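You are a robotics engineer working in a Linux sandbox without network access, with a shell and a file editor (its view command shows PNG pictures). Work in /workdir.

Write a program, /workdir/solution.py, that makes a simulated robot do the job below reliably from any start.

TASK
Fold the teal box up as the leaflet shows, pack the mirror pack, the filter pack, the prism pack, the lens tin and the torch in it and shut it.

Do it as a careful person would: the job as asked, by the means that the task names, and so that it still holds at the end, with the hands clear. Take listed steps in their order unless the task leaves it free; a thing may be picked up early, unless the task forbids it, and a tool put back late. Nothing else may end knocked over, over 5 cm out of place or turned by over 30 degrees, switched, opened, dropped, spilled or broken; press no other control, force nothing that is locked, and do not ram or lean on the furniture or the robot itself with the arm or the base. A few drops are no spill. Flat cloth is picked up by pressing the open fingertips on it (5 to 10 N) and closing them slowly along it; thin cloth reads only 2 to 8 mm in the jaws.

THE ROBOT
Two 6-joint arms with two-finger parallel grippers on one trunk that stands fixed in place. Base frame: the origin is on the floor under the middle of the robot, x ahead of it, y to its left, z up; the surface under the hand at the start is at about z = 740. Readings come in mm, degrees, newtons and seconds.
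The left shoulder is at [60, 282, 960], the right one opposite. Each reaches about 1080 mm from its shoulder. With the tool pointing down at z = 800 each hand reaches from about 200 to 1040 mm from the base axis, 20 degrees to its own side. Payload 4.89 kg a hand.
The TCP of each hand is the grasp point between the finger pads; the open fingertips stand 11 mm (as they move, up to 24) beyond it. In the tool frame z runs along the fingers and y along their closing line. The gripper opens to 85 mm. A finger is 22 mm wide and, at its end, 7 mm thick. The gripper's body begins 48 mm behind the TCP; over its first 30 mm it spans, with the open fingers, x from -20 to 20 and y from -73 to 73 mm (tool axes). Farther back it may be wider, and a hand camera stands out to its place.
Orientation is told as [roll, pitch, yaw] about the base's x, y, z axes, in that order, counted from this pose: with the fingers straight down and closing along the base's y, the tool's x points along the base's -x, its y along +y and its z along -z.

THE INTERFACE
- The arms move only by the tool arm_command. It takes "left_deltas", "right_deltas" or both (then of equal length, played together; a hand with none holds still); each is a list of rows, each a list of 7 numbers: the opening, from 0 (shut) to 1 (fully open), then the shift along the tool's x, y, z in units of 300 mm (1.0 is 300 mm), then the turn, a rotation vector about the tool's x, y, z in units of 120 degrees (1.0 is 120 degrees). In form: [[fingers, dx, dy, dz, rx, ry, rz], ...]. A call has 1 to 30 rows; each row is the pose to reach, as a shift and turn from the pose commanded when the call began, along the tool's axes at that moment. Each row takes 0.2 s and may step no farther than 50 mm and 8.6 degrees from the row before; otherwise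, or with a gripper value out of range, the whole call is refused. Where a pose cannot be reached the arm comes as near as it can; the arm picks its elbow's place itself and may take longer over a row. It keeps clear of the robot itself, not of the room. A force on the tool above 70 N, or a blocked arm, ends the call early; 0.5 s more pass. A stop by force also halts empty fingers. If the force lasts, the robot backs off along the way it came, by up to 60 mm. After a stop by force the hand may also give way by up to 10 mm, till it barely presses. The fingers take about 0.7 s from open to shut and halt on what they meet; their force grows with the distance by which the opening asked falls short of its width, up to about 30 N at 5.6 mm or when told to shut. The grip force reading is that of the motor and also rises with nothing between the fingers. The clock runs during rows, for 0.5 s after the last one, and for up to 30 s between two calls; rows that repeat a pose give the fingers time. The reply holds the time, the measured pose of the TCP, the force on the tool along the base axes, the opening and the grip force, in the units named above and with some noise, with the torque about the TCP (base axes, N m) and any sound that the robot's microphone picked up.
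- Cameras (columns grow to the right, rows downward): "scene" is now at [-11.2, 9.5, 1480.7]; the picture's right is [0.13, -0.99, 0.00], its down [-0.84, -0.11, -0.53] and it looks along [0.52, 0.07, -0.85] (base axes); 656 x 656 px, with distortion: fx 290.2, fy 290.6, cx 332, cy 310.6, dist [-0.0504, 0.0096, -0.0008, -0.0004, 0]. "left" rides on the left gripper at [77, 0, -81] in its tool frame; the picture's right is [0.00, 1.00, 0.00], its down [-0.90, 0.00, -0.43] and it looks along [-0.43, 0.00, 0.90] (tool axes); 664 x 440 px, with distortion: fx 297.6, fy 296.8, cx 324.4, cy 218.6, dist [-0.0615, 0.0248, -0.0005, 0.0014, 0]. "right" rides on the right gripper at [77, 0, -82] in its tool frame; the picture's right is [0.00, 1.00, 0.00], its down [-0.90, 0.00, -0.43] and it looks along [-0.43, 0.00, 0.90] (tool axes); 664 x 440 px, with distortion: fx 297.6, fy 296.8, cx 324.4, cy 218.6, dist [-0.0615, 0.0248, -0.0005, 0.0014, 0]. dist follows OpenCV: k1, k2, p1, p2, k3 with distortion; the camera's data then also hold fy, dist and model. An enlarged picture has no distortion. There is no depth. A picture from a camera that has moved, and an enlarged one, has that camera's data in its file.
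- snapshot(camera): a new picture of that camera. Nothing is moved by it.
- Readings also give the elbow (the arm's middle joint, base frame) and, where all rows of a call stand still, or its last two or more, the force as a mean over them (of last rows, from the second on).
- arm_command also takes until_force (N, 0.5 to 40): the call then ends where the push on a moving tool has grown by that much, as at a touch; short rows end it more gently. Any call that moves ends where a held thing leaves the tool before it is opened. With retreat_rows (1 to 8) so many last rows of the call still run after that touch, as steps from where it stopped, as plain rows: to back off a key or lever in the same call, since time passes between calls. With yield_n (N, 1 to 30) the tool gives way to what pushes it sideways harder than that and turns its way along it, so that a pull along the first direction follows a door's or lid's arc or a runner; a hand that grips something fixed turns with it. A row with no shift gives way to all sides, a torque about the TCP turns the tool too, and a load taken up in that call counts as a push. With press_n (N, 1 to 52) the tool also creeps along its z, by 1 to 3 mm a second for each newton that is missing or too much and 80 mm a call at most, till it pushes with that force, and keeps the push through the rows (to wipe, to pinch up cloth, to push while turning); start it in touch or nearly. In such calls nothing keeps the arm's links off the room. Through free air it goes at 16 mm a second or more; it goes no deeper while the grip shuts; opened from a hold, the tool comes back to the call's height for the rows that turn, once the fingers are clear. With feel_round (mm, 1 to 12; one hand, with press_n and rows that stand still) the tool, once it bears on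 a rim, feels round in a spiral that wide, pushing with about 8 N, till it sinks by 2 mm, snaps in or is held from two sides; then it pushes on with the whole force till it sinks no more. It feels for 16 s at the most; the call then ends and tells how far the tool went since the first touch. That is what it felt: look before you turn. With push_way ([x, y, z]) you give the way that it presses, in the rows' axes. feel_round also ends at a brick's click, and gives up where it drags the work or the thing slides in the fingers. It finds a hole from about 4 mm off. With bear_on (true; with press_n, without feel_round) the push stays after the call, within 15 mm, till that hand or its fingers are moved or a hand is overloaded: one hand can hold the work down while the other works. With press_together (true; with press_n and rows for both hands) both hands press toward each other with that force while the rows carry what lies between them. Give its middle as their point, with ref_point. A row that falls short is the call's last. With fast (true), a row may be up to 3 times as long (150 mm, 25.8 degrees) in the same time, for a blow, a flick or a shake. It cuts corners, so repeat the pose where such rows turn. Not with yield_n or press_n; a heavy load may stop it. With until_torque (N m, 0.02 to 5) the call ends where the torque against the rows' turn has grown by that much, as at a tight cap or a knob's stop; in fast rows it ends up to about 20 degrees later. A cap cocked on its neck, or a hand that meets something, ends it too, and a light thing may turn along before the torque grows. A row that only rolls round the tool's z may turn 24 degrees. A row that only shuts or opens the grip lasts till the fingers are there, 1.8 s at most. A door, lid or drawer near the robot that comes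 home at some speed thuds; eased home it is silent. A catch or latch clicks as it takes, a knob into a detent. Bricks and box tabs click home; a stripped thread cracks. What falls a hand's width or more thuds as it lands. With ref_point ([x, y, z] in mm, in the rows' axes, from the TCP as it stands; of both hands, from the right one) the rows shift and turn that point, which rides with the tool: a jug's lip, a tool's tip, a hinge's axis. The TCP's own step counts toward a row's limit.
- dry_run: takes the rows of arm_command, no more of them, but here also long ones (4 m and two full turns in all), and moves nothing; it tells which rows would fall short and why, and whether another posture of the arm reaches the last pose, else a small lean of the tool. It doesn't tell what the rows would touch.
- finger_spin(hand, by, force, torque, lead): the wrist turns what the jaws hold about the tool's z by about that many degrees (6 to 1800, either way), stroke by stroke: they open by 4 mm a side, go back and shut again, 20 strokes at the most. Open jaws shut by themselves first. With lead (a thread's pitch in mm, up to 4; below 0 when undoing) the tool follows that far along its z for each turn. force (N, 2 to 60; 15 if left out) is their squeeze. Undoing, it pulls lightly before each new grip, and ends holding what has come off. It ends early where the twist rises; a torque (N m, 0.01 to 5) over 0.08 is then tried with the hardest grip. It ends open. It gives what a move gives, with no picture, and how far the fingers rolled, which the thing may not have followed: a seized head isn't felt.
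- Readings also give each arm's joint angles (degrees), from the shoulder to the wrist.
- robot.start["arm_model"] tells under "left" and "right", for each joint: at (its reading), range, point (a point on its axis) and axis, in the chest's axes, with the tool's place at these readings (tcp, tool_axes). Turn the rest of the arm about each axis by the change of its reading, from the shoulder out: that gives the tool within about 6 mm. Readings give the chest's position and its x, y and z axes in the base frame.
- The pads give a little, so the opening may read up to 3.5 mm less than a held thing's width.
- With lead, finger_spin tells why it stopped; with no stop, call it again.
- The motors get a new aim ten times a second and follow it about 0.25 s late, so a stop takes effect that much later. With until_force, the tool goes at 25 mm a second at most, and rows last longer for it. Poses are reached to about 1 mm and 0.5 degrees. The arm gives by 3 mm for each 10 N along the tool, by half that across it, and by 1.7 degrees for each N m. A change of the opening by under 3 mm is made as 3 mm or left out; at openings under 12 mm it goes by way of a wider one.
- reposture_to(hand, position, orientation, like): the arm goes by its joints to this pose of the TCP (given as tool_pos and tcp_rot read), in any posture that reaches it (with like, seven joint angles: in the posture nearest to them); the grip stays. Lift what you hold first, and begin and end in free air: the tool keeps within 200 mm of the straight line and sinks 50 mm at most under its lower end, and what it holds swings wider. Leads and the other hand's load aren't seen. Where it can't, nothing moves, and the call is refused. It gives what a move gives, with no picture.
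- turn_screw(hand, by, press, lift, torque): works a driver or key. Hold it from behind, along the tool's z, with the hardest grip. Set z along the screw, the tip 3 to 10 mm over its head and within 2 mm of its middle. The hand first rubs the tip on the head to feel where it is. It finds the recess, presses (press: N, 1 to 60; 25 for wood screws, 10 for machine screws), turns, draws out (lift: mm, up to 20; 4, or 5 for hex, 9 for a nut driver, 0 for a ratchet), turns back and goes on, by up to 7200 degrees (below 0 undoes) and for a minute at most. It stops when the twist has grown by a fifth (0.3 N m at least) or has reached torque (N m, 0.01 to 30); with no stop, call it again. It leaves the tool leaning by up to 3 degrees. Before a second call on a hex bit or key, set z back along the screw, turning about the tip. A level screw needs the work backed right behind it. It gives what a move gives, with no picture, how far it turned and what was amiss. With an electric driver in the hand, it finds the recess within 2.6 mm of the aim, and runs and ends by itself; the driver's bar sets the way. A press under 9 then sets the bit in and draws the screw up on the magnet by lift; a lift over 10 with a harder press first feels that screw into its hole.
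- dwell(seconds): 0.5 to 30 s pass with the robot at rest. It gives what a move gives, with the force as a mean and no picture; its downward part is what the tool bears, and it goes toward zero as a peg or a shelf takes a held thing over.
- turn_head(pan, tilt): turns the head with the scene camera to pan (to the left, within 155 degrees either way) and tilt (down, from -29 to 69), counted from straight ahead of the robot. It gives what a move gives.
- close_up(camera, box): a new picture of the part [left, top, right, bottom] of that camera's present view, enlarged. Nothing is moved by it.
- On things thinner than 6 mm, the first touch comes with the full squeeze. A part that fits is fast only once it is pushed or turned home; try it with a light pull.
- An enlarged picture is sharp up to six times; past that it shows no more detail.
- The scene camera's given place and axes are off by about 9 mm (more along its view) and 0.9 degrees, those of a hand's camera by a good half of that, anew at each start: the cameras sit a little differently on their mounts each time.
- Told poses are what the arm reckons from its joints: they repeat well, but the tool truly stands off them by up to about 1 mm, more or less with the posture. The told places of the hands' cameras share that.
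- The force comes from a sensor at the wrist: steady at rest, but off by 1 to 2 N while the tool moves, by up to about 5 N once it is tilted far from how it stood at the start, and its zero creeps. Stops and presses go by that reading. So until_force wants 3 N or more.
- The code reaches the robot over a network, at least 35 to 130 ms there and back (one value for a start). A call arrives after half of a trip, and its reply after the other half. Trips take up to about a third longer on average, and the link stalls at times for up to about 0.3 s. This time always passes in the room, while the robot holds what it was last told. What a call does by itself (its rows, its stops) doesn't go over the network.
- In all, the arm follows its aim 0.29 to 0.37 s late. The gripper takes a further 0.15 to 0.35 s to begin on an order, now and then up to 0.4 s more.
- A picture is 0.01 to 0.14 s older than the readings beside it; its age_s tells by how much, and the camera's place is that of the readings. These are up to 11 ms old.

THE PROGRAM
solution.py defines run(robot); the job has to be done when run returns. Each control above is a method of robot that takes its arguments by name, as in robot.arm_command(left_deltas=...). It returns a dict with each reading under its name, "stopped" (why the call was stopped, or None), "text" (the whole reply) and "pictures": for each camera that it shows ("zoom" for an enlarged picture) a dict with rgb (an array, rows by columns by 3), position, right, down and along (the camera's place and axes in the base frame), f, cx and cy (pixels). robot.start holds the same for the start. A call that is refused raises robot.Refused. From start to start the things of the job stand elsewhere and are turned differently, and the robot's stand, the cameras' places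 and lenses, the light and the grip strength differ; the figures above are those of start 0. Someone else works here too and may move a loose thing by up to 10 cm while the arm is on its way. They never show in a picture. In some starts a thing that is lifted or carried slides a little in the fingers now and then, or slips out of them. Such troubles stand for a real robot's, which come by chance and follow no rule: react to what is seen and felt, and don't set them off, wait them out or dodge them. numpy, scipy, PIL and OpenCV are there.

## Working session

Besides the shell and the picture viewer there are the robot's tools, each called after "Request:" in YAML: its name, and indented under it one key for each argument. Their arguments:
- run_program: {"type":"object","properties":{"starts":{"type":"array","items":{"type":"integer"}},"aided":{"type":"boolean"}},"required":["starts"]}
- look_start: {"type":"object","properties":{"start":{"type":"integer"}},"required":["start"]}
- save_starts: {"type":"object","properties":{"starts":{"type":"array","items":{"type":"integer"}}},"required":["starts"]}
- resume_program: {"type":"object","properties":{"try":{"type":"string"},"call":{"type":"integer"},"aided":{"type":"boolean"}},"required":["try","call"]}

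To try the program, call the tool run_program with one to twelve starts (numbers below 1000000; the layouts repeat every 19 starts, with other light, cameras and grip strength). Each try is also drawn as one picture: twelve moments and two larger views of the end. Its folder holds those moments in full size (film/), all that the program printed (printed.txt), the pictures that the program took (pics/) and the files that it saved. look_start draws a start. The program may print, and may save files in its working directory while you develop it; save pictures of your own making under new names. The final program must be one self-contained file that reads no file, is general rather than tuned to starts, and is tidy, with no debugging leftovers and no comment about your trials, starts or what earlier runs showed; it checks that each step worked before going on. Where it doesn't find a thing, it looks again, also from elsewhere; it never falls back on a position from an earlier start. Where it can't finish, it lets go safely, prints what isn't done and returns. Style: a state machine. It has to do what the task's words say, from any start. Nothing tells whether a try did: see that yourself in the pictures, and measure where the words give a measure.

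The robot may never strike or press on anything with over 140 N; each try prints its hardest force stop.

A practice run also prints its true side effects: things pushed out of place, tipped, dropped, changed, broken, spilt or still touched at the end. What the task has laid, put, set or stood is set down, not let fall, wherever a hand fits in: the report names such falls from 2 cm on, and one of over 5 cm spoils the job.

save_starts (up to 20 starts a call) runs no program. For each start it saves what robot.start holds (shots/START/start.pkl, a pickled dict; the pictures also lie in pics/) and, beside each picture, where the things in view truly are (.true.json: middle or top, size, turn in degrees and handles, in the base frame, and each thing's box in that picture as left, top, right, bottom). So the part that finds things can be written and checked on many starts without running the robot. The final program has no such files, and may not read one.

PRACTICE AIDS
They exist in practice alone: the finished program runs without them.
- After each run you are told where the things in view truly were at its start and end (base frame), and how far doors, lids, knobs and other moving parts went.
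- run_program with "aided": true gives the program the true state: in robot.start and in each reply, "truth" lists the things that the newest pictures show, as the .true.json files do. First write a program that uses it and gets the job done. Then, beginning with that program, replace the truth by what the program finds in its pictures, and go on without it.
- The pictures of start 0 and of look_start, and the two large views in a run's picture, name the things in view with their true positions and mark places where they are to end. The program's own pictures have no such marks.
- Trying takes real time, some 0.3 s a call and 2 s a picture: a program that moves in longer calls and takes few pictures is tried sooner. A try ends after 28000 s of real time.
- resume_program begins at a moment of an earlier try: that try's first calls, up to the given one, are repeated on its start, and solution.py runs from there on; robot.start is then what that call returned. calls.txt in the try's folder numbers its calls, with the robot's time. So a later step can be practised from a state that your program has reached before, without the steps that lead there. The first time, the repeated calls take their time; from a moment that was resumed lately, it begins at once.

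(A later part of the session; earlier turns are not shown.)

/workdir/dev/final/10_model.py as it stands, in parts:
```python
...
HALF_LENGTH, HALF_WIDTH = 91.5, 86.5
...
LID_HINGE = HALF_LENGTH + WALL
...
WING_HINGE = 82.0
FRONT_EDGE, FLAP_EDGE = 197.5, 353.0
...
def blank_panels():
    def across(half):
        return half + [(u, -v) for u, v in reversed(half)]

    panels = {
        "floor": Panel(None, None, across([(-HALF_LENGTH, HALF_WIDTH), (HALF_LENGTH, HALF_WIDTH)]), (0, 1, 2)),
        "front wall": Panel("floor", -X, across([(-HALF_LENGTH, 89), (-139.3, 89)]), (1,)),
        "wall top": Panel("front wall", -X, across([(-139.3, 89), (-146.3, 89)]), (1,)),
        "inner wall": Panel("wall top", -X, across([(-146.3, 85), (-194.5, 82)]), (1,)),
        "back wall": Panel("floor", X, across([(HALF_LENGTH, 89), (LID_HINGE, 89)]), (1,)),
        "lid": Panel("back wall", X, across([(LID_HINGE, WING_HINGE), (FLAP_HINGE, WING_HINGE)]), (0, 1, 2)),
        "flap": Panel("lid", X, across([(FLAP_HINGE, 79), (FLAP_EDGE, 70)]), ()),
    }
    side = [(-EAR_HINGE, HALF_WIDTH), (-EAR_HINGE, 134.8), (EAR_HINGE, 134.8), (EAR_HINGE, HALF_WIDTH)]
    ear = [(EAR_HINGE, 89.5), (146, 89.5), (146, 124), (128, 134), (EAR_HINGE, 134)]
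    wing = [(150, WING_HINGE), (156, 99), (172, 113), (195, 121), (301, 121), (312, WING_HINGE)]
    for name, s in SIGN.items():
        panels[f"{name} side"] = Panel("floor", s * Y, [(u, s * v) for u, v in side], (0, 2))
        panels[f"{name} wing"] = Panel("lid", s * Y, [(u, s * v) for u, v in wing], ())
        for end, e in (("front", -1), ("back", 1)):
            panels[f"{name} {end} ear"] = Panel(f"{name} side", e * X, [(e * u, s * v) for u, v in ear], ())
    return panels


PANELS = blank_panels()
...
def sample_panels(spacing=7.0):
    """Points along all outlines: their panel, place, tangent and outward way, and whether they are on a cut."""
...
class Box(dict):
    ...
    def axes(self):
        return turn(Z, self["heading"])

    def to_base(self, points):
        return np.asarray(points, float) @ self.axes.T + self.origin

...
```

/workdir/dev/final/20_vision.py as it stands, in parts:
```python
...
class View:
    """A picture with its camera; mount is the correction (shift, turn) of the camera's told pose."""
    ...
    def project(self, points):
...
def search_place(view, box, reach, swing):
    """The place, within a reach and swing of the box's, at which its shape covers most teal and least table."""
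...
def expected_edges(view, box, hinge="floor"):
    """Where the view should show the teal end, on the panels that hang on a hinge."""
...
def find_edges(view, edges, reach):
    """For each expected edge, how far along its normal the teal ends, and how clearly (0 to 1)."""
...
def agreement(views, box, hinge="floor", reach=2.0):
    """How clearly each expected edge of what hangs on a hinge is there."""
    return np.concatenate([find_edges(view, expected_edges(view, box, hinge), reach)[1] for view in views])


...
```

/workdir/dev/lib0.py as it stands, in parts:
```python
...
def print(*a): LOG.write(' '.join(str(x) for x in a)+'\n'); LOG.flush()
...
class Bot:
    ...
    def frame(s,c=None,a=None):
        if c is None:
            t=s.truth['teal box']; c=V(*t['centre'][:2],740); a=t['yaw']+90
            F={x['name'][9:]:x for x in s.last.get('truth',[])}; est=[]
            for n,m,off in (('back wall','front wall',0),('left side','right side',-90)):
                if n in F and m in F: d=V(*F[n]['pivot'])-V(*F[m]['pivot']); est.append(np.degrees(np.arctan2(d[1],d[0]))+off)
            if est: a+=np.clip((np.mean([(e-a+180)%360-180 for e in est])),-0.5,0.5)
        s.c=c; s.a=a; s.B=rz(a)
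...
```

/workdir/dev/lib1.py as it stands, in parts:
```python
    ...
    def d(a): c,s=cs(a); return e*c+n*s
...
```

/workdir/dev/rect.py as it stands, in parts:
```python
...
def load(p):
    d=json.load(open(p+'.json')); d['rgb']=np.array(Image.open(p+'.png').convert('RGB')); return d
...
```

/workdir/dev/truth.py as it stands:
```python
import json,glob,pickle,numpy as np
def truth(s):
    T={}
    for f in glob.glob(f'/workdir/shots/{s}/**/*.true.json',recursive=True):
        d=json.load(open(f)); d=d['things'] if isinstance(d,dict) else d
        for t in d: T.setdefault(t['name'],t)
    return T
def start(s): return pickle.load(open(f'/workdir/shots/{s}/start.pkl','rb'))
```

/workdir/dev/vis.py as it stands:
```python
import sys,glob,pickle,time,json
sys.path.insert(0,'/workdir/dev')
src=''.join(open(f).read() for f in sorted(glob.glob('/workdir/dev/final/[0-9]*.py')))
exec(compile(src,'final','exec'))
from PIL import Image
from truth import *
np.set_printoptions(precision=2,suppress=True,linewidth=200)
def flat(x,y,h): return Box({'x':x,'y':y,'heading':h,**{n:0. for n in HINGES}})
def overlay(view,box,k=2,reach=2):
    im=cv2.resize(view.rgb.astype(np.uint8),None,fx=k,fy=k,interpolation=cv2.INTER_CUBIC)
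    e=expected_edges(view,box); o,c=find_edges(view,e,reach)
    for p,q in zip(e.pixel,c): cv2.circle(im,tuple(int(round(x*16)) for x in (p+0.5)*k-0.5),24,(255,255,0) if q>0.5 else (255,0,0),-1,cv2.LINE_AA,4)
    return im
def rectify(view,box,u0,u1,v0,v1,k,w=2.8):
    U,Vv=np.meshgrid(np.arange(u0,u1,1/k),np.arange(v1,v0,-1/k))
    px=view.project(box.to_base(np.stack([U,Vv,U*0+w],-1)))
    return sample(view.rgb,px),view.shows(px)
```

View /tmp/m.png

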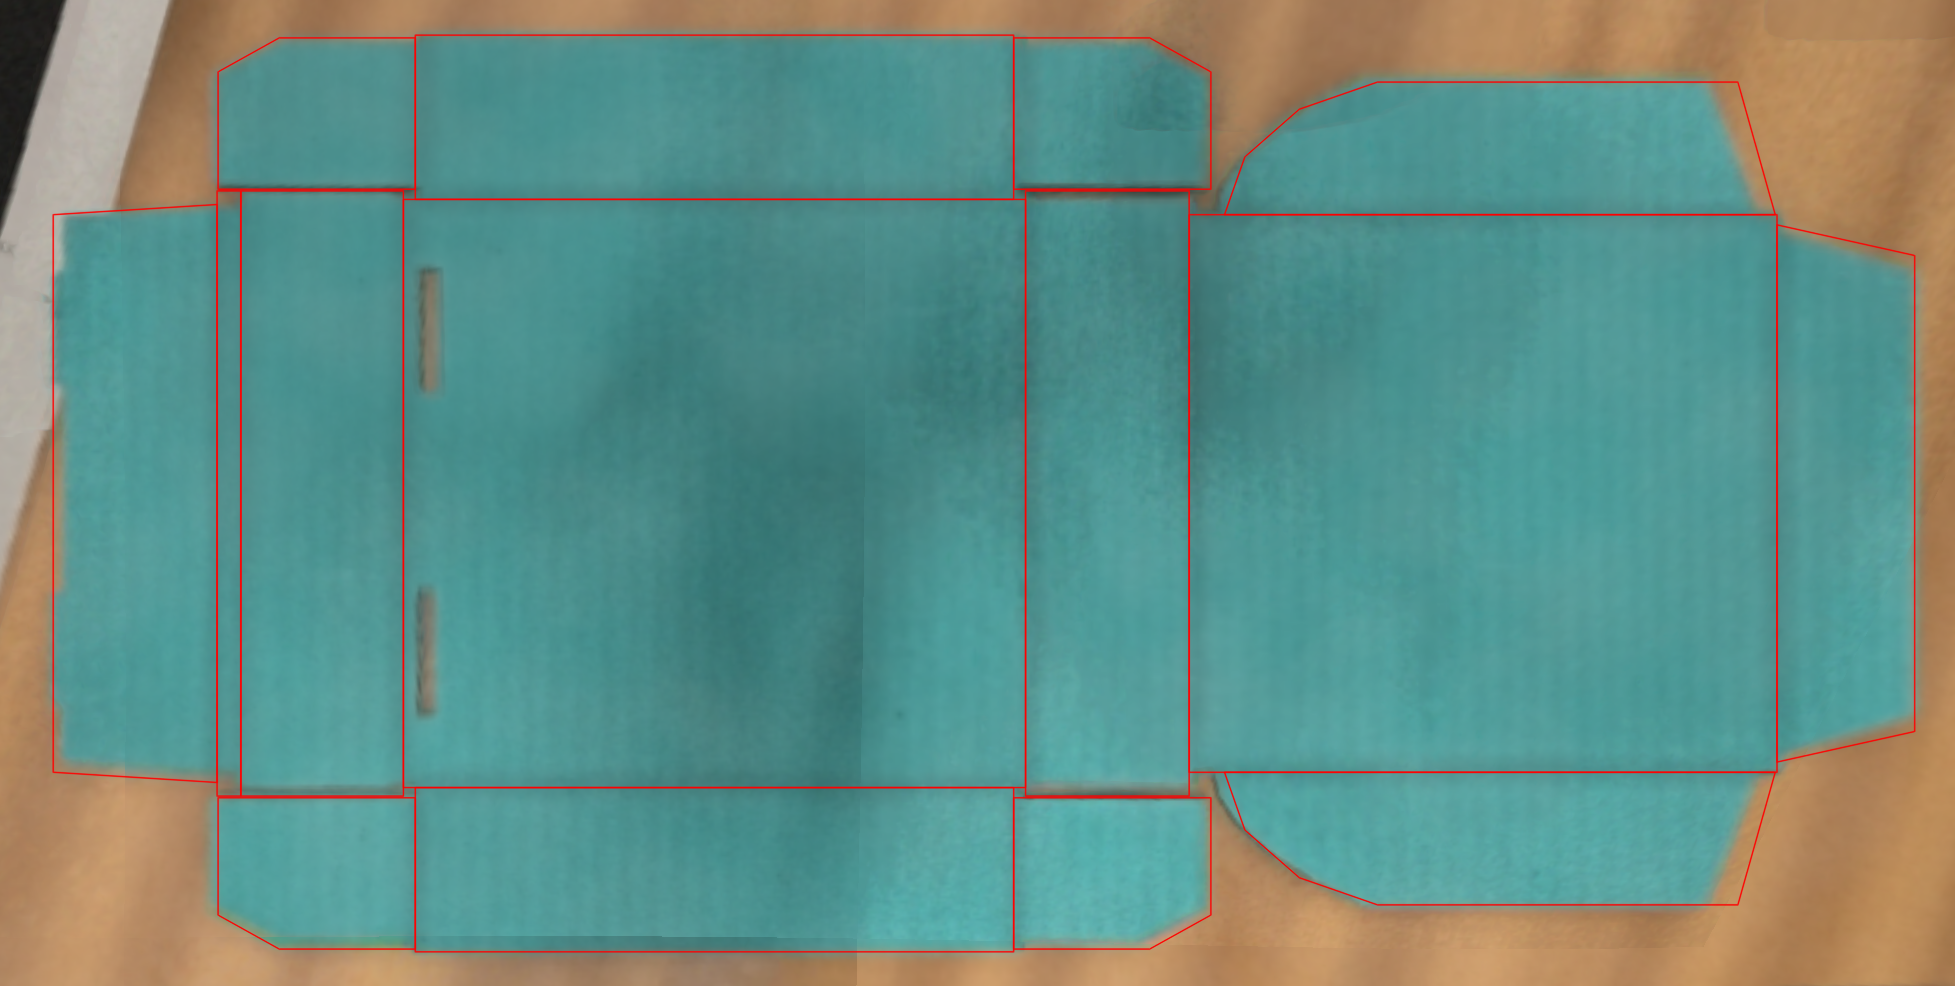

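```bash
cd /workdir; python3 - <<'E'
import re
s=open('dev/final/10_model.py').read()
s=s.replace('across([(-146.3, 85), (-194.5, 82)]), (1,))','across([(-146.3, 83), (-194.5, 79)]), ())')
s=s.replace('across([(-139.3, 89), (-146.3, 89)])','across([(-139.3, 84), (-146.3, 84)])')
s=s.replace('across([(-HALF_LENGTH, 89), (-139.3, 89)])','across([(-HALF_LENGTH, 88), (-139.3, 88)])')
s=s.replace('across([(HALF_LENGTH, 89), (LID_HINGE, 89)])','across([(HALF_LENGTH, 88), (LID_HINGE, 88)])')
s=s.replace('(FLAP_EDGE, 70)','(FLAP_EDGE, 67)')
s=s.replace('wing = [(150, WING_HINGE), (156, 99), (172, 113), (195, 121), (301, 121), (312, WING_HINGE)]','wing = [(146, WING_HINGE), (157, 101), (174, 115), (194, 122), (293, 122), (307, WING_HINGE)]')
open('dev/final/10_model.py','w').write(s)
E
cat > /tmp/t2.py <<'E'
exec(open('/workdir/dev/vis.py').read())
EDGE_PANEL, EDGE_POINT, EDGE_TANGENT, EDGE_OUTWARD, EDGE_CUT = sample_panels(2.5)
rows=[];ims=[]
for s in (1,7):
    D=pickle.load(open(f'runs/040_start{s}/views.pkl','rb')); T=truth(s)['teal box']
    V=[View(d[0],d[2]) for d in D[:5]]
    b,sc=search_place(V[0],flat(*T['centre'][:2],T['yaw']+90),40,12)
    m={'left':np.zeros(6),'right':np.zeros(6)}
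    b=fit(V,b,mounts=m,reaches=(16,10,6,4,2,2)); print('fit',b['x'],b['y'],b['heading'],T['centre'],m,[round(float(agreement([v],b).mean()),2) for v in V])
    for v in V:
        e=expected_edges(v,b); o,c=find_edges(v,e,4)
        for k in range(len(o)):
            if c[k]>0.6:
                i=np.argmin(np.abs(EDGE_POINT[:,:2]-e.flat[k,:2]).sum(1)+100*(EDGE_PANEL!=e.panel[k]))
                P=b.to_base(EDGE_POINT[i]+Z*2.8); sc=(v.project(P+b.axes@EDGE_OUTWARD[i])-v.project(P))@e.normal[k]
                rows.append((e.panel[k],*(EDGE_POINT[i,:2]+EDGE_OUTWARD[i,:2]*o[k]/sc),o[k]/sc,*EDGE_POINT[i,:2]))
R=np.array(rows); names=list(PANELS)
import matplotlib; matplotlib.use('Agg'); import matplotlib.pyplot as plt
fig,ax=plt.subplots(2,1,figsize=(18,14))
for a,(x0,x1) in zip(ax,((-205,20),(80,360))):
    a.plot(R[:,1],abs(R[:,2]),'.',ms=2)
    for p in PANELS.values(): o=np.array(p.outline+p.outline[:1]); a.plot(o[:,0],o[:,1],'r',lw=0.5)
    a.set_xlim(x0,x1); a.set_ylim(20,140); a.set_aspect('equal'); a.set_xticks(np.arange(x0,x1,10)); a.set_yticks(np.arange(20,140,10)); a.grid(alpha=0.3)
plt.tight_layout(); plt.savefig('/tmp/m.png',dpi=100)
E
python3 /tmp/t2.py
```

```text
fit 391.3584852932811 233.9675760832141 16.058735835705352 [392.0, 234.0, 741.0] {'left': array([ 2.45,  4.45,  2.21, -0.54,  0.09,  0.08]), 'right': array([ 3.09,  1.96,  3.59,  0.43, -0.1 , -0.33])} [0.95, 0.94, 0.88, 0.93, 0.89]
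fit 419.8950015839755 222.03751775040521 42.868286697712016 [420.0, 222.0, 741.0] {'left': array([ 0.04,  3.01, -3.31,  0.45,  0.38,  0.17]), 'right': array([-2.51,  5.43,  2.33,  0.41,  0.51, -0.22])} [0.96, 0.93, 0.93, 0.96, 0.92]Traceback (most recent call last):
  File "/tmp/t2.py", line 18, in <module>
    import matplotlib; matplotlib.use('Agg'); import matplotlib.pyplot as plt
    ^^^^^^^^^^^^^^^^^
ModuleNotFoundError: No module named 'matplotlib'
```

```bash
cd /workdir; python3 - <<'E'
s=open('/tmp/t2.py').read()
s=s[:s.index('import matplotlib')]+'''
k=6; out=[]
for x0,x1 in ((-205,60),(95,360)):
    im=np.full((120*k,(x1-x0)*k,3),255,np.uint8); f=lambda u,v:(int((u-x0)*k*16),int((140-v)*k*16))
    for u in range(x0+5,x1,10): cv2.line(im,f(u,20),f(u,140),(225,225,225),1,8,4); cv2.putText(im,str(u),((u-x0)*k-12,120*k-4),0,0.35,(0,0,0))
    for v in range(20,140,10): cv2.line(im,f(x0,v),f(x1,v),(225,225,225),1,8,4); cv2.putText(im,str(v),(0,(140-v)*k),0,0.35,(0,0,0))
    for r in R: cv2.circle(im,f(r[1],abs(r[2])),14,(0,0,255),-1,cv2.LINE_AA,4)
    for p in PANELS.values(): cv2.polylines(im,[np.int32([f(*q) for q in p.outline])],True,(255,0,0),1,cv2.LINE_AA,4)
    out.append(im)
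Image.fromarray(np.vstack(out)).save('/tmp/m.png')
'''
open('/tmp/t2.py','w').write(s)
E
python3 /tmp/t2.py
```

```text
fit 391.3584852932811 233.9675760832141 16.058735835705352 [392.0, 234.0, 741.0] {'left': array([ 2.45,  4.45,  2.21, -0.54,  0.09,  0.08]), 'right': array([ 3.09,  1.96,  3.59,  0.43, -0.1 , -0.33])} [0.95, 0.94, 0.88, 0.93, 0.89]
fit 419.8950015839755 222.03751775040521 42.868286697712016 [420.0, 222.0, 741.0] {'left': array([ 0.04,  3.01, -3.31,  0.45,  0.38,  0.17]), 'right': array([-2.51,  5.43,  2.33,  0.41,  0.51, -0.22])} [0.96, 0.93, 0.93, 0.96, 0.92]
```

View /tmp/m.png

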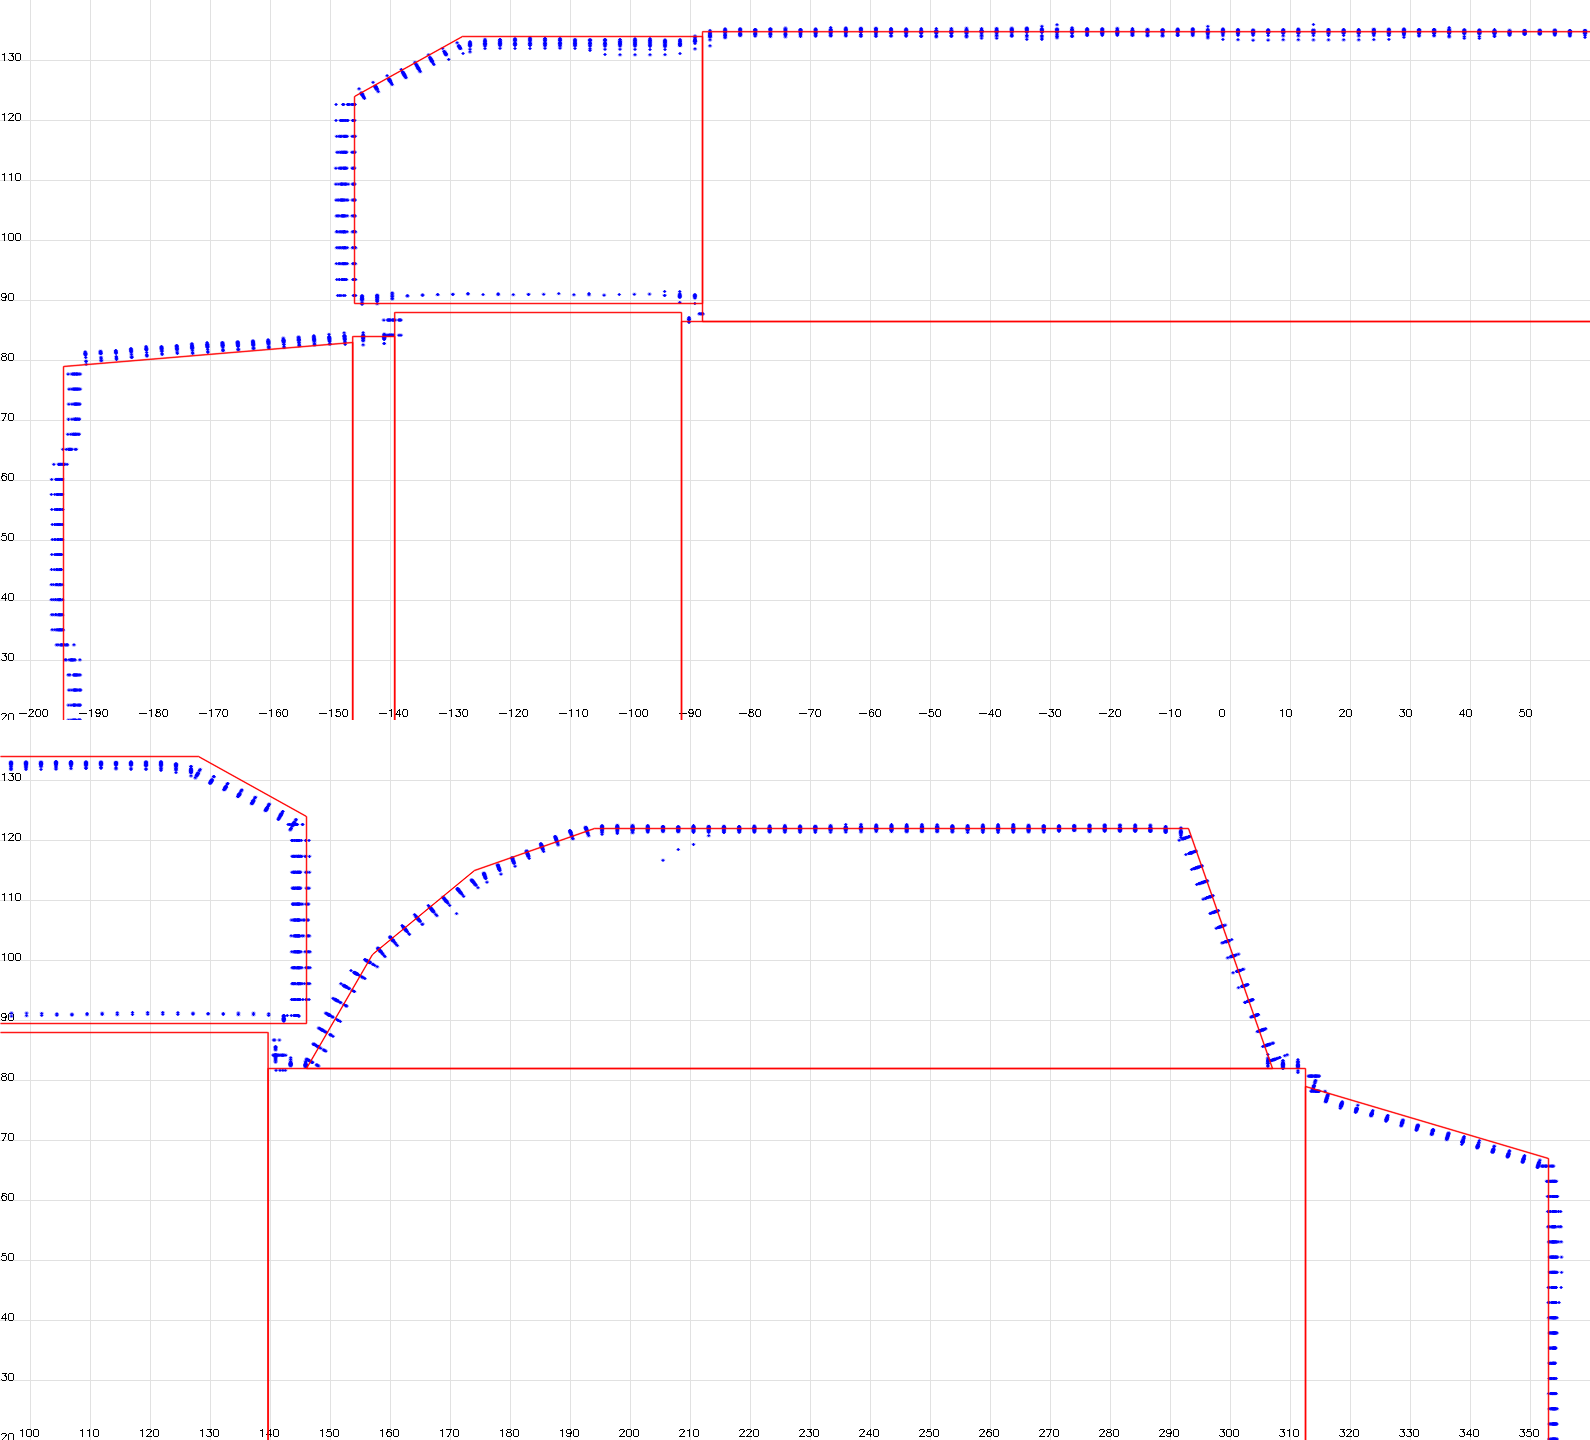

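```bash
cd /workdir; for r in 020 021 022; do echo "== $r"; sed -n '/^def run(robot):/,/^_run=run/p' runs/${r}_start0/solution.py | head -24; cut -c1-170 runs/${r}_start0/log.txt | tail -22; done
```

```text
== 020
def run(robot):
    b=begin(robot,['right','left']); h='right'
    travel(b,z=125,left=(b.P(35,30,60),b.O(-90,25,70),0),right=jaw(b,-150,120,60))
    press(b,'left',35,30,-90,25,70)
    b.go(right=jaw(b,-150,80,60))
    for u,w,o in ((-100,82,60),(-63,71,55),(-55,55,50),(-54.5,42.4,44),(-59.6,32.5,35),(-67.8,25,25),(-75.4,21.5,17.5),(-80,20,13),(-83.5,20,9)):
        b.go(step=5,hold=2,right=jaw(b,u,w,o)); st(b,f'{u},{w},{o}',h)
        if o in (35,9): b.snap('right',f'o{o}')
    b.go(hold=2,right=(None,None,0)); st(b,'shut',h)
    b.go(hold=2,right=(None,None,0.4)); st(b,'open',h)
    up(b,'right',70); st(b,'free','right')
    b.snap('right','end')
  SHORT left 11.6 
[517. 291. 740.] 0.15654428751032867 back wall 0, front wall 87, inner wall 20, left back ear 85, left front ear 89, left side 84, lid -0, right back ear 87, right front 
hold t=281.4  | l 35.7,29.3,6.6 F -0.5,-1.1,27.9 | r -179.4,-9.8,114.3 F 0.6,-0.6,-0.7 g60.1
-100,82,60 fw=68 wt=35 iw=17 lfe=86 rfe=85 ls=83 rs=83 | tip -129.7,-10.3,76.1 F -0.7,-0.6,-0.6 g 60.1 0.0
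-63,71,55 fw=91 wt=41 iw=20 lfe=95 rfe=95 ls=83 rs=82 | tip -90.3,-9.6,66.8 F -1.0,0.4,0.4 g 54.9 0.1
-55,55,50 fw=91 wt=56 iw=28 lfe=98 rfe=98 ls=83 rs=83 | tip -79.6,-9.6,53.0 F -0.5,-1.0,2.4 g 50.1 0.5
-54.5,42.4,44 fw=91 wt=61 iw=45 lfe=96 rfe=96 ls=85 rs=85 | tip -75.1,-9.4,41.7 F 0.7,0.8,4.7 g 45.2 0.8
-59.6,32.5,35 fw=90 wt=80 iw=44 lfe=92 rfe=92 ls=88 rs=88 | tip -75.2,-9.9,32.7 F 0.4,-0.3,3.2 g 35.6 0.5
SNAP o35 back wall 0, front wall 90, inner wall 44, left back ear 85, left front ear 92, left lid wing 0, left side 88, lid -0, right front ear 92, right side 88, wall to
  STOP stopped in row 4 (right hand): the held thing left the tool; the commanded pose is now the measured one
-67.8,25,25 fw=89 wt=95 iw=49 lfe=90 rfe=90 ls=90 rs=90 | tip -79.2,-9.4,25.8 F -0.1,-0.1,-0.1 g 26.4 3.3
-75.4,21.5,17.5 fw=89 wt=97 iw=62 lfe=90 rfe=90 ls=90 rs=90 | tip -82.9,-9.6,23.9 F 2.6,-0.7,5.3 g 18.9 4.0
-80,20,13 fw=89 wt=94 iw=66 lfe=90 rfe=90 ls=90 rs=90 | tip -83.6,-9.7,24.4 F 6.5,-0.2,6.2 g 18.5 18.7
-83.5,20,9 fw=89 wt=93 iw=67 lfe=90 rfe=90 ls=90 rs=90 | tip -84.4,-9.2,24.0 F 6.8,0.9,6.3 g 17.9 30.4
SNAP o9 back wall 0, front wall 89, inner wall 67, left back ear 85, left front ear 90, left lid wing 0, left side 90, lid -0, right front ear 90, right side 90, wall top
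shut fw=89 wt=92 iw=68 lfe=90 rfe=90 ls=90 rs=90 | tip -84.8,-9.2,24.0 F 6.2,-0.9,6.6 g 17.9 29.4
open fw=88 wt=87 iw=56 lfe=90 rfe=90 ls=90 rs=90 | tip -84.8,-9.0,25.4 F 2.0,-0.2,2.1 g 34.8 0.5
free fw=52 wt=54 iw=38 lfe=85 rfe=84 ls=87 rs=86 | tip -87.7,-10.0,95.6 F 0.5,0.1,-1.0 g 34.5 0.1
SNAP end back wall 0, front wall 52, inner wall 38, left back ear 85, left front ear 85, left side 87, lid -0, right back ear 87, right front ear 84, right side 86, wall 
== 021
def run(robot):
    b=begin(robot); h='right'
    for u,w,o in ((-61,20,32),(-65,13,28),(-70,10,23),(-75,10,18),(-80,10,13),(-83.5,10,9)):
        b.go(step=5,hold=2,right=jaw(b,u,w,o)); st(b,f'{u},{w},{o}',h)
    b.go(hold=2,right=(None,None,0)); st(b,'shut',h)
    for k in range(4):
        b.go(step=2,hold=2,right=(b.p[h]+V(0,0,3),)); st(b,'up',h); b.show('')
    b.snap('right','shut')
    b.go(hold=2,right=(None,None,0.4)); st(b,'open',h)
    up(b,'right',70); st(b,'free','right')
    b.snap('right','end')
[518. 291. 740.] 0.1655928942076912 back wall 0, front wall 90, inner wall 44, left back ear 85, left front ear 92, left lid wing 0, left side 88, lid -0, lid flap -0, ri
-61,20,32 fw=89 wt=97 iw=44 lfe=90 rfe=90 ls=90 rs=90 | tip -77.3,-9.6,19.4 F 1.6,-0.5,3.1 g 32.8 0.6
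  STOP stopped in row 4 (right hand): the held thing left the tool; the commanded pose is now the measured one
-65,13,28 fw=89 wt=97 iw=54 lfe=90 rfe=90 ls=90 rs=90 | tip -78.5,-10.0,12.7 F 0.1,0.2,1.2 g 28.9 2.3
  STOP stopped in row 3 (right hand): the held thing left the tool; the commanded pose is now the measured one
-70,10,23 fw=89 wt=95 iw=65 lfe=90 rfe=90 ls=90 rs=90 | tip -81.2,-9.8,10.3 F 0.1,-0.9,-0.2 g 23.7 9.8
-75,10,18 fw=89 wt=86 iw=78 lfe=90 rfe=90 ls=90 rs=89 | tip -83.4,-10.0,10.8 F 2.1,-0.7,2.2 g 21.2 11.7
-80,10,13 fw=89 wt=73 iw=99 lfe=90 rfe=90 ls=90 rs=89 | tip -86.4,-10.0,11.4 F 1.0,-1.7,5.0 g 15.2 6.1
-83.5,10,9 fw=90 wt=71 iw=109 lfe=90 rfe=90 ls=90 rs=89 | tip -88.0,-9.9,11.4 F 1.0,-0.4,2.4 g 9.2 9.2
shut fw=90 wt=72 iw=108 lfe=90 rfe=90 ls=90 rs=89 | tip -88.0,-9.9,11.4 F 0.7,-0.7,2.0 g 9.2 9.3
up fw=90 wt=72 iw=108 lfe=90 rfe=90 ls=90 rs=89 | tip -87.8,-10.0,13.4 F 1.0,-0.1,-2.4 g 9.2 9.0
 t=314.0  | l 35.3,29.7,7.7 F 0.3,0.9,1.8 | r -87.8,-10.0,13.4 F 1.0,-0.1,-2.4 g9.2
up fw=90 wt=72 iw=108 lfe=90 rfe=90 ls=90 rs=89 | tip -87.6,-10.4,16.1 F 1.7,0.7,-4.4 g 9.6 9.5
 t=315.5  | l 34.8,29.8,8.6 F -0.6,0.4,3.5 | r -87.6,-10.4,16.1 F 1.7,0.7,-4.4 g9.6
up fw=90 wt=72 iw=108 lfe=90 rfe=90 ls=90 rs=89 | tip -87.9,-10.6,18.4 F 2.7,1.0,-6.5 g 9.6 29.4
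 t=317.6  | l 34.8,29.5,9.1 F -2.0,-0.3,5.9 | r -87.9,-10.6,18.4 F 2.7,1.0,-6.5 g9.6
up fw=90 wt=72 iw=108 lfe=90 rfe=90 ls=90 rs=89 | tip -87.8,-11.1,20.2 F 3.6,2.1,-8.6 g 9.6 29.3
 t=319.2  | l 34.5,29.2,9.8 F -2.5,-1.1,7.7 | r -87.8,-11.1,20.2 F 3.6,2.1,-8.6 g9.6
SNAP shut back wall 3, front wall 90, inner wall 108, left back ear 85, left front ear 90, left lid wing 0, left side 90, lid 0, lid flap 0, right back ear 87, right fron
open fw=90 wt=74 iw=104 lfe=90 rfe=90 ls=90 rs=89 | tip -87.6,-10.5,18.5 F 0.4,-0.2,-0.8 g 34.1 0.1
free fw=90 wt=75 iw=104 lfe=90 rfe=90 ls=89 rs=89 | tip -88.3,-10.7,89.6 F 0.7,-0.4,-1.5 g 34.5 0.1
SNAP end back wall 0, front wall 90, inner wall 104, left back ear 85, left front ear 90, left lid wing 0, left side 89, lid -0, lid flap 0, right back ear 87, right fron
== 022
def run(robot):
    b=begin(robot); h='right'
    b.go(left=(b.p['left']+V(0,0,100),),right=(b.P(-88,0,62),b.O(90),0),hold=2)
    for w in (52,50,48,46,44,42,40,38):
        r=b.go(step=3,hold=2,right=(b.P(-88,0,w),)); st(b,f'w{w}',h)
    print(r['text'])
    b.note(robot.dwell(seconds=5)); st(b,'held',h)
    up(b,'right',40); st(b,'free','right')
    b.note(robot.dwell(seconds=10)); st(b,'later',h)
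    travel(b,z=150,left=(b.P(60,200,150),b.O(-90),0),right=(b.P(0,-250,150),b.O(90),0))
    b.look('end',(-60,0,20),110)
    travel(b,z=100,left=(b.P(-30,0,70),b.O(180,25,0),1)); b.snap('left','in')
left_joint angles: [-15.4, 16.0, 0.0, 114.5, 115.9, 69.8, -107.8]
left_elbow: [175.0, 444.0, 1368.9]
right_tool_pos: [431.9, 291.7, 814.3]
right_tcp_rot: [-0.4, -0.1, 89.7]
right_wrist_force: [-1.0, -5.8, 25.1]
right_mean force: [-1.03, -5.9, 25.16]
right_moment: [-0.06, 0.06, 0.0]
right_opening: 0.0
right_finger_force: 20.1
right_joint angles: [52.9, 52.2, 0.0, 62.8, 115.2, 90.2, -36.9]
right_elbow: [257.0, -148.2, 1221.0]
right joints allow a turn about the tool's z of: [210.0, -130.0]
chest position: [-0.1, -0.4, 960.0]
chest axes: [[1.0, 0.0, 0.0004], [0.0, 1.0, 0.0004], [-0.0004, -0.0004, 1.0]]
head pan, tilt: [7.2, 58.2]
held fw=90 wt=89 iw=90 rfe=90 ls=89 rs=89 | tip -85.8,1.2,50.2 F -0.8,-5.0,25.3 g 0.0 20.1
free fw=89 wt=89 iw=90 rfe=90 ls=89 rs=89 | tip -87.4,0.0,89.1 F 0.4,-0.3,-1.6 g 0.0 22.4
later fw=89 wt=89 iw=90 rfe=90 ls=89 rs=89 | tip -87.4,0.0,88.8 F 0.2,-0.3,-1.3 g 0.0 23.2
LOOK end back wall -0, left back ear 85, left lid wing 0, left side 89, right back ear 87, right front ear 90, right side 89, wall top 89 | box [518.0, 291.0, 742.0] -90.
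  SHORT left 30.7 left hand out of reach, approached as far as the arm can: row 15 (row 15: joint 6 at its end (1 is at the shoulder); short by 4.0 mm and 4.0 degrees)
  TEXT left hand out of reach, approached as far as the arm can: row 15 (row 15: joint 6 at its end (1 is at the shoulder); short by 4.0 mm and 4.0 degrees)
SNAP in front wall 89, inner wall 90, left back ear 85, left front ear 90, left side 89, right back ear 87, right front ear 90, right side 89, wall top 89 | box [518.0, 2
```

```bash
cd /workdir; cut -c1-170 runs/019_start0/log.txt | tail -42; echo; cut -c1-170 runs/033_start0/log.txt | tail -32
```

```text
  SHORT right 7.4 
[516. 291. 740.] 0.0 back wall 0, front wall 0, inner wall -0, left back ear -13, left front ear -13, left side 87, lid -0, right back ear 88, right front ear 80, right s
hold t=168.7  | l 1.6,160.6,100.4 F -0.4,-0.1,0.1 | r 0.8,-29.7,6.1 F -1.9,-1.2,22.8
ear t=182.4 left back ear=143.6 left side=86.6 | l 61.7,53.2,15.1 F 0.3,-0.1,0.7 | r 0.9,-29.7,6.1 F -1.8,-0.9,22.9
   free left back ear=85.5 left side=85.7
ear t=205.1 left front ear=137.7 left side=87.2 | l -64.8,50.1,14.4 F -0.6,-0.8,0.6 | r 1.0,-29.6,6.1 F -1.2,-1.1,22.5
   free left front ear=81.1 left side=85.6
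hold t=230.6  | l 31.3,30.4,6.1 F -1.5,0.6,28.7 | r -215.0,-0.2,100.9 F 0.7,0.4,-0.5 g84.8
calls 20
push t=235.5 front wall=-0.0 | l 31.4,30.4,6.1 F -1.4,1.0,28.0 | r -209.8,-0.2,-12.4 F -3.2,-0.5,0.4 g85.2
A up t=237.2 front wall=2.6 | l 31.4,30.4,6.1 F -1.2,0.7,28.3 | r -209.6,-1.4,-9.5 F -2.4,0.2,-0.7 g84.8
B in t=239.8 front wall=2.7 | l 31.5,30.4,6.1 F -1.1,0.4,28.1 | r -209.8,-0.7,-9.0 F -3.1,1.7,-0.7 g85.2
both t=242.1 front wall=2.1 | l 31.6,30.4,6.1 F -0.7,0.8,28.3 | r -206.0,-0.4,-12.2 F -5.1,-1.5,-0.7 g84.8
arc22 fw=12 wt=8 iw=8 lfe=81 rfe=80 ls=86 rs=84 | tip -199.5,-0.4,17.4 F -3.6,-0.5,-1.1 g 84.8 0.1
arc60 fw=47 wt=12 iw=11 lfe=82 rfe=81 ls=85 rs=83 | tip -155.9,-0.2,65.7 F -2.5,0.4,0.7 g 85.2 0.4
arc90 fw=84 wt=8 iw=6 lfe=88 rfe=88 ls=83 rs=82 | tip -103.9,-0.3,77.0 F -1.8,0.3,0.5 g 85.2 0.6
LOOK up back wall 0, front wall 84, inner wall 6, left back ear 85, left front ear 88, left lid wing 0, left side 83, lid -0, lid flap -0, right back ear 87, right front 
top20 fw=91 wt=10 iw=8 lfe=91 rfe=91 ls=83 rs=82 | tip -89.2,-0.3,78.2 F -2.4,0.4,-0.6 g 84.8 0.0
top45 fw=92 wt=28 iw=13 lfe=103 rfe=100 ls=83 rs=81 | tip -72.8,-0.5,70.0 F -3.5,-0.8,1.7 g 85.2 0.1
top70 fw=92 wt=52 iw=13 lfe=103 rfe=101 ls=83 rs=81 | tip -61.4,-0.1,55.7 F -1.7,-1.2,3.3 g 85.2 0.6
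top90 fw=92 wt=55 iw=32 lfe=101 rfe=101 ls=83 rs=83 | tip -58.0,-0.2,41.5 F -2.2,-1.6,5.6 g 85.2 1.1
SNAP over back wall 0, front wall 91, inner wall 32, left back ear 85, left front ear 101, left lid wing 0, left side 84, lid -0, lid flap -0, right back ear 87, right fr
  TEXT right hand out of reach, approached as far as the arm can: row 5 (row 5: the arm would meet the other arm; short by 5.0 mm and 0.0 degrees)
free fw=52 wt=31 iw=16 lfe=82 rfe=82 ls=84 rs=84 | tip -58.8,-0.4,107.2 F 0.5,-0.2,-0.7 g 84.8 0.0
SNAP end back wall 0, front wall 52, inner wall 16, left back ear 85, left front ear 82, left lid wing 0, left side 84, lid -0, right back ear 87, right front ear 82, rig

[518. 291. 740.] 0.0 back wall -0, left back ear 85, left lid wing 0, left side 89, right back ear 87, right front ear 90, right side 89, wall top 89 | box [518.0, 291.0,
pinch t=367.7 left side=89.6 | l 40.4,86.6,17.4 F 0.0,-0.4,1.1 g2.9 | r -100.4,-250.2,150.6 F 0.7,-0.5,-0.6
carried t=370.4 left side=89.8 | l -37.4,86.4,17.4 F 0.0,0.8,1.1 g2.9 | r -100.4,-250.2,150.6 F 0.4,-0.4,-0.6
[440. 290. 740.] -0.32213718171801986 back wall -0, front wall 89, inner wall 90, left back ear 85, left side 90, right back ear 87, right front ear 90, right side 89, wa
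hold t=386.0  | l 369.1,-1.0,100.5 F -0.1,-0.3,0.3 g85.2 | r -41.0,-30.2,6.7 F -1.2,-2.3,33.7
push t=390.9 lid=0.1 | l 366.3,-0.6,-11.7 F 5.6,-0.3,0.3 g85.2 | r -41.0,-30.1,6.6 F -1.2,-1.7,33.5
A up t=392.7 lid=1.1 | l 366.1,0.5,-8.8 F 4.1,1.7,0.0 g85.2 | r -41.1,-30.1,6.7 F -1.1,-1.8,33.4
B in t=395.2 lid=1.2 | l 366.1,-0.4,-8.2 F 4.7,-1.1,0.6 g85.2 | r -41.1,-30.0,6.7 F -1.5,-1.7,33.3
both t=397.5 lid=1.2 | l 363.1,-0.6,-11.1 F 7.1,1.5,0.5 g84.8 | r -41.2,-30.0,6.7 F -1.8,-1.9,33.4
arc20 l=13 lf=1 rbe=87 ls=90 rs=89 | tip 351.1,-1.0,55.7 F 9.2,0.6,2.1 g 85.2 0.1
arc40 l=38 lf=3 rbe=87 ls=90 rs=89 | tip 312.6,-1.1,110.4 F 3.4,0.6,2.0 g 85.2 0.8
arc62 l=52 lf=2 rbe=87 ls=90 rs=89 | tip 249.7,-0.9,148.1 F 0.6,0.4,-0.4 g 85.2 0.1
free bw=0 lf=1 rbe=87 ls=90 rs=89 | tip 375.0,-1.1,137.3 F 0.3,0.4,0.0 g 85.2 0.0
LOOK rest back wall 0, front wall 89, inner wall 90, left back ear 85, left side 90, lid 23, lid flap 1, right front ear 90, right lid wing 0, right side 89, wall top 89 
near bw=0 l=23 lf=1 llw=0 lbe=85 ls=90 rs=89 | tip 248.3,102.7,53.5 F -0.2,2.6,-1.4 g 42.0 0.1
pinch bw=0 l=23 lf=1 llw=14 lbe=85 ls=90 rs=89 | tip 247.9,102.7,53.8 F -0.1,2.8,-1.3 g 3.2 24.5
LOOK pinch back wall 0, front wall 89, inner wall 90, left back ear 85, left lid wing 14, left side 90, lid 23, lid flap 1, right lid wing 0, right side 89, wall top 89 |
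be20 bw=17 l=27 lf=1 llw=14 rlw=0 lbe=85 ls=90 rs=89 | tip 220.6,102.9,102.6 F -0.3,0.1,-5.6 g 3.2 25.1
be50 bw=47 l=27 lf=1 llw=14 rlw=0 lbe=86 ls=90 rs=89 | tip 151.8,103.0,154.2 F 2.6,1.3,-6.4 g 3.2 24.6
be80 bw=74 l=30 lf=1 llw=14 rlw=0 lbe=88 ls=90 rs=89 | tip 67.6,103.0,164.1 F 4.4,-2.9,-2.7 g 3.2 25.0
be90 bw=84 l=31 lf=1 llw=14 rlw=0 lbe=89 ls=90 rs=89 | tip 39.9,102.8,157.6 F 4.5,-3.1,-0.8 g 3.2 25.1
LOOK up back wall 84, front wall 89, inner wall 90, left lid wing 14, left side 90, lid 30, lid flap 1, right front ear 90, right lid wing 0, right side 89, wall top 89 |
back bw=39 l=29 lf=1 llw=14 lbe=86 ls=90 rs=89 | tip 167.6,103.8,146.0 F 1.5,3.3,-1.0 g 3.2 24.8
calls 31
roll60 bw=41 l=28 lf=1 llw=59 lbe=86 ls=90 rs=89 | tip 155.7,93.6,151.9 F 2.4,2.9,1.3 g 3.2 24.4
roll100 bw=41 l=28 lf=1 llw=100 lbe=86 ls=90 rs=89 | tip 154.2,79.6,153.0 F 2.8,2.1,3.1 g 2.9 25.2
roll128 bw=40 l=29 lf=1 llw=128 lbe=86 ls=90 rs=89 | tip 158.1,69.7,151.4 F 1.9,2.5,5.1 g 2.9 25.0
LOOK roll back wall 40, front wall 89, inner wall 90, left back ear 86, left lid wing 128, left side 90, lid 29, lid flap 1, right lid wing 0, right side 89, wall top 89 
free bw=41 l=26 lf=1 llw=70 rlw=0 lbe=86 ls=90 rs=89 | tip 125.4,108.3,222.7 F 1.4,-1.3,-0.9 g 30.0 0.0
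LOOK free back wall 41, front wall 89, inner wall 90, left back ear 86, left lid wing 70, left side 90, lid 26, lid flap 1, right lid wing 0, right side 89, wall top 89 |
```

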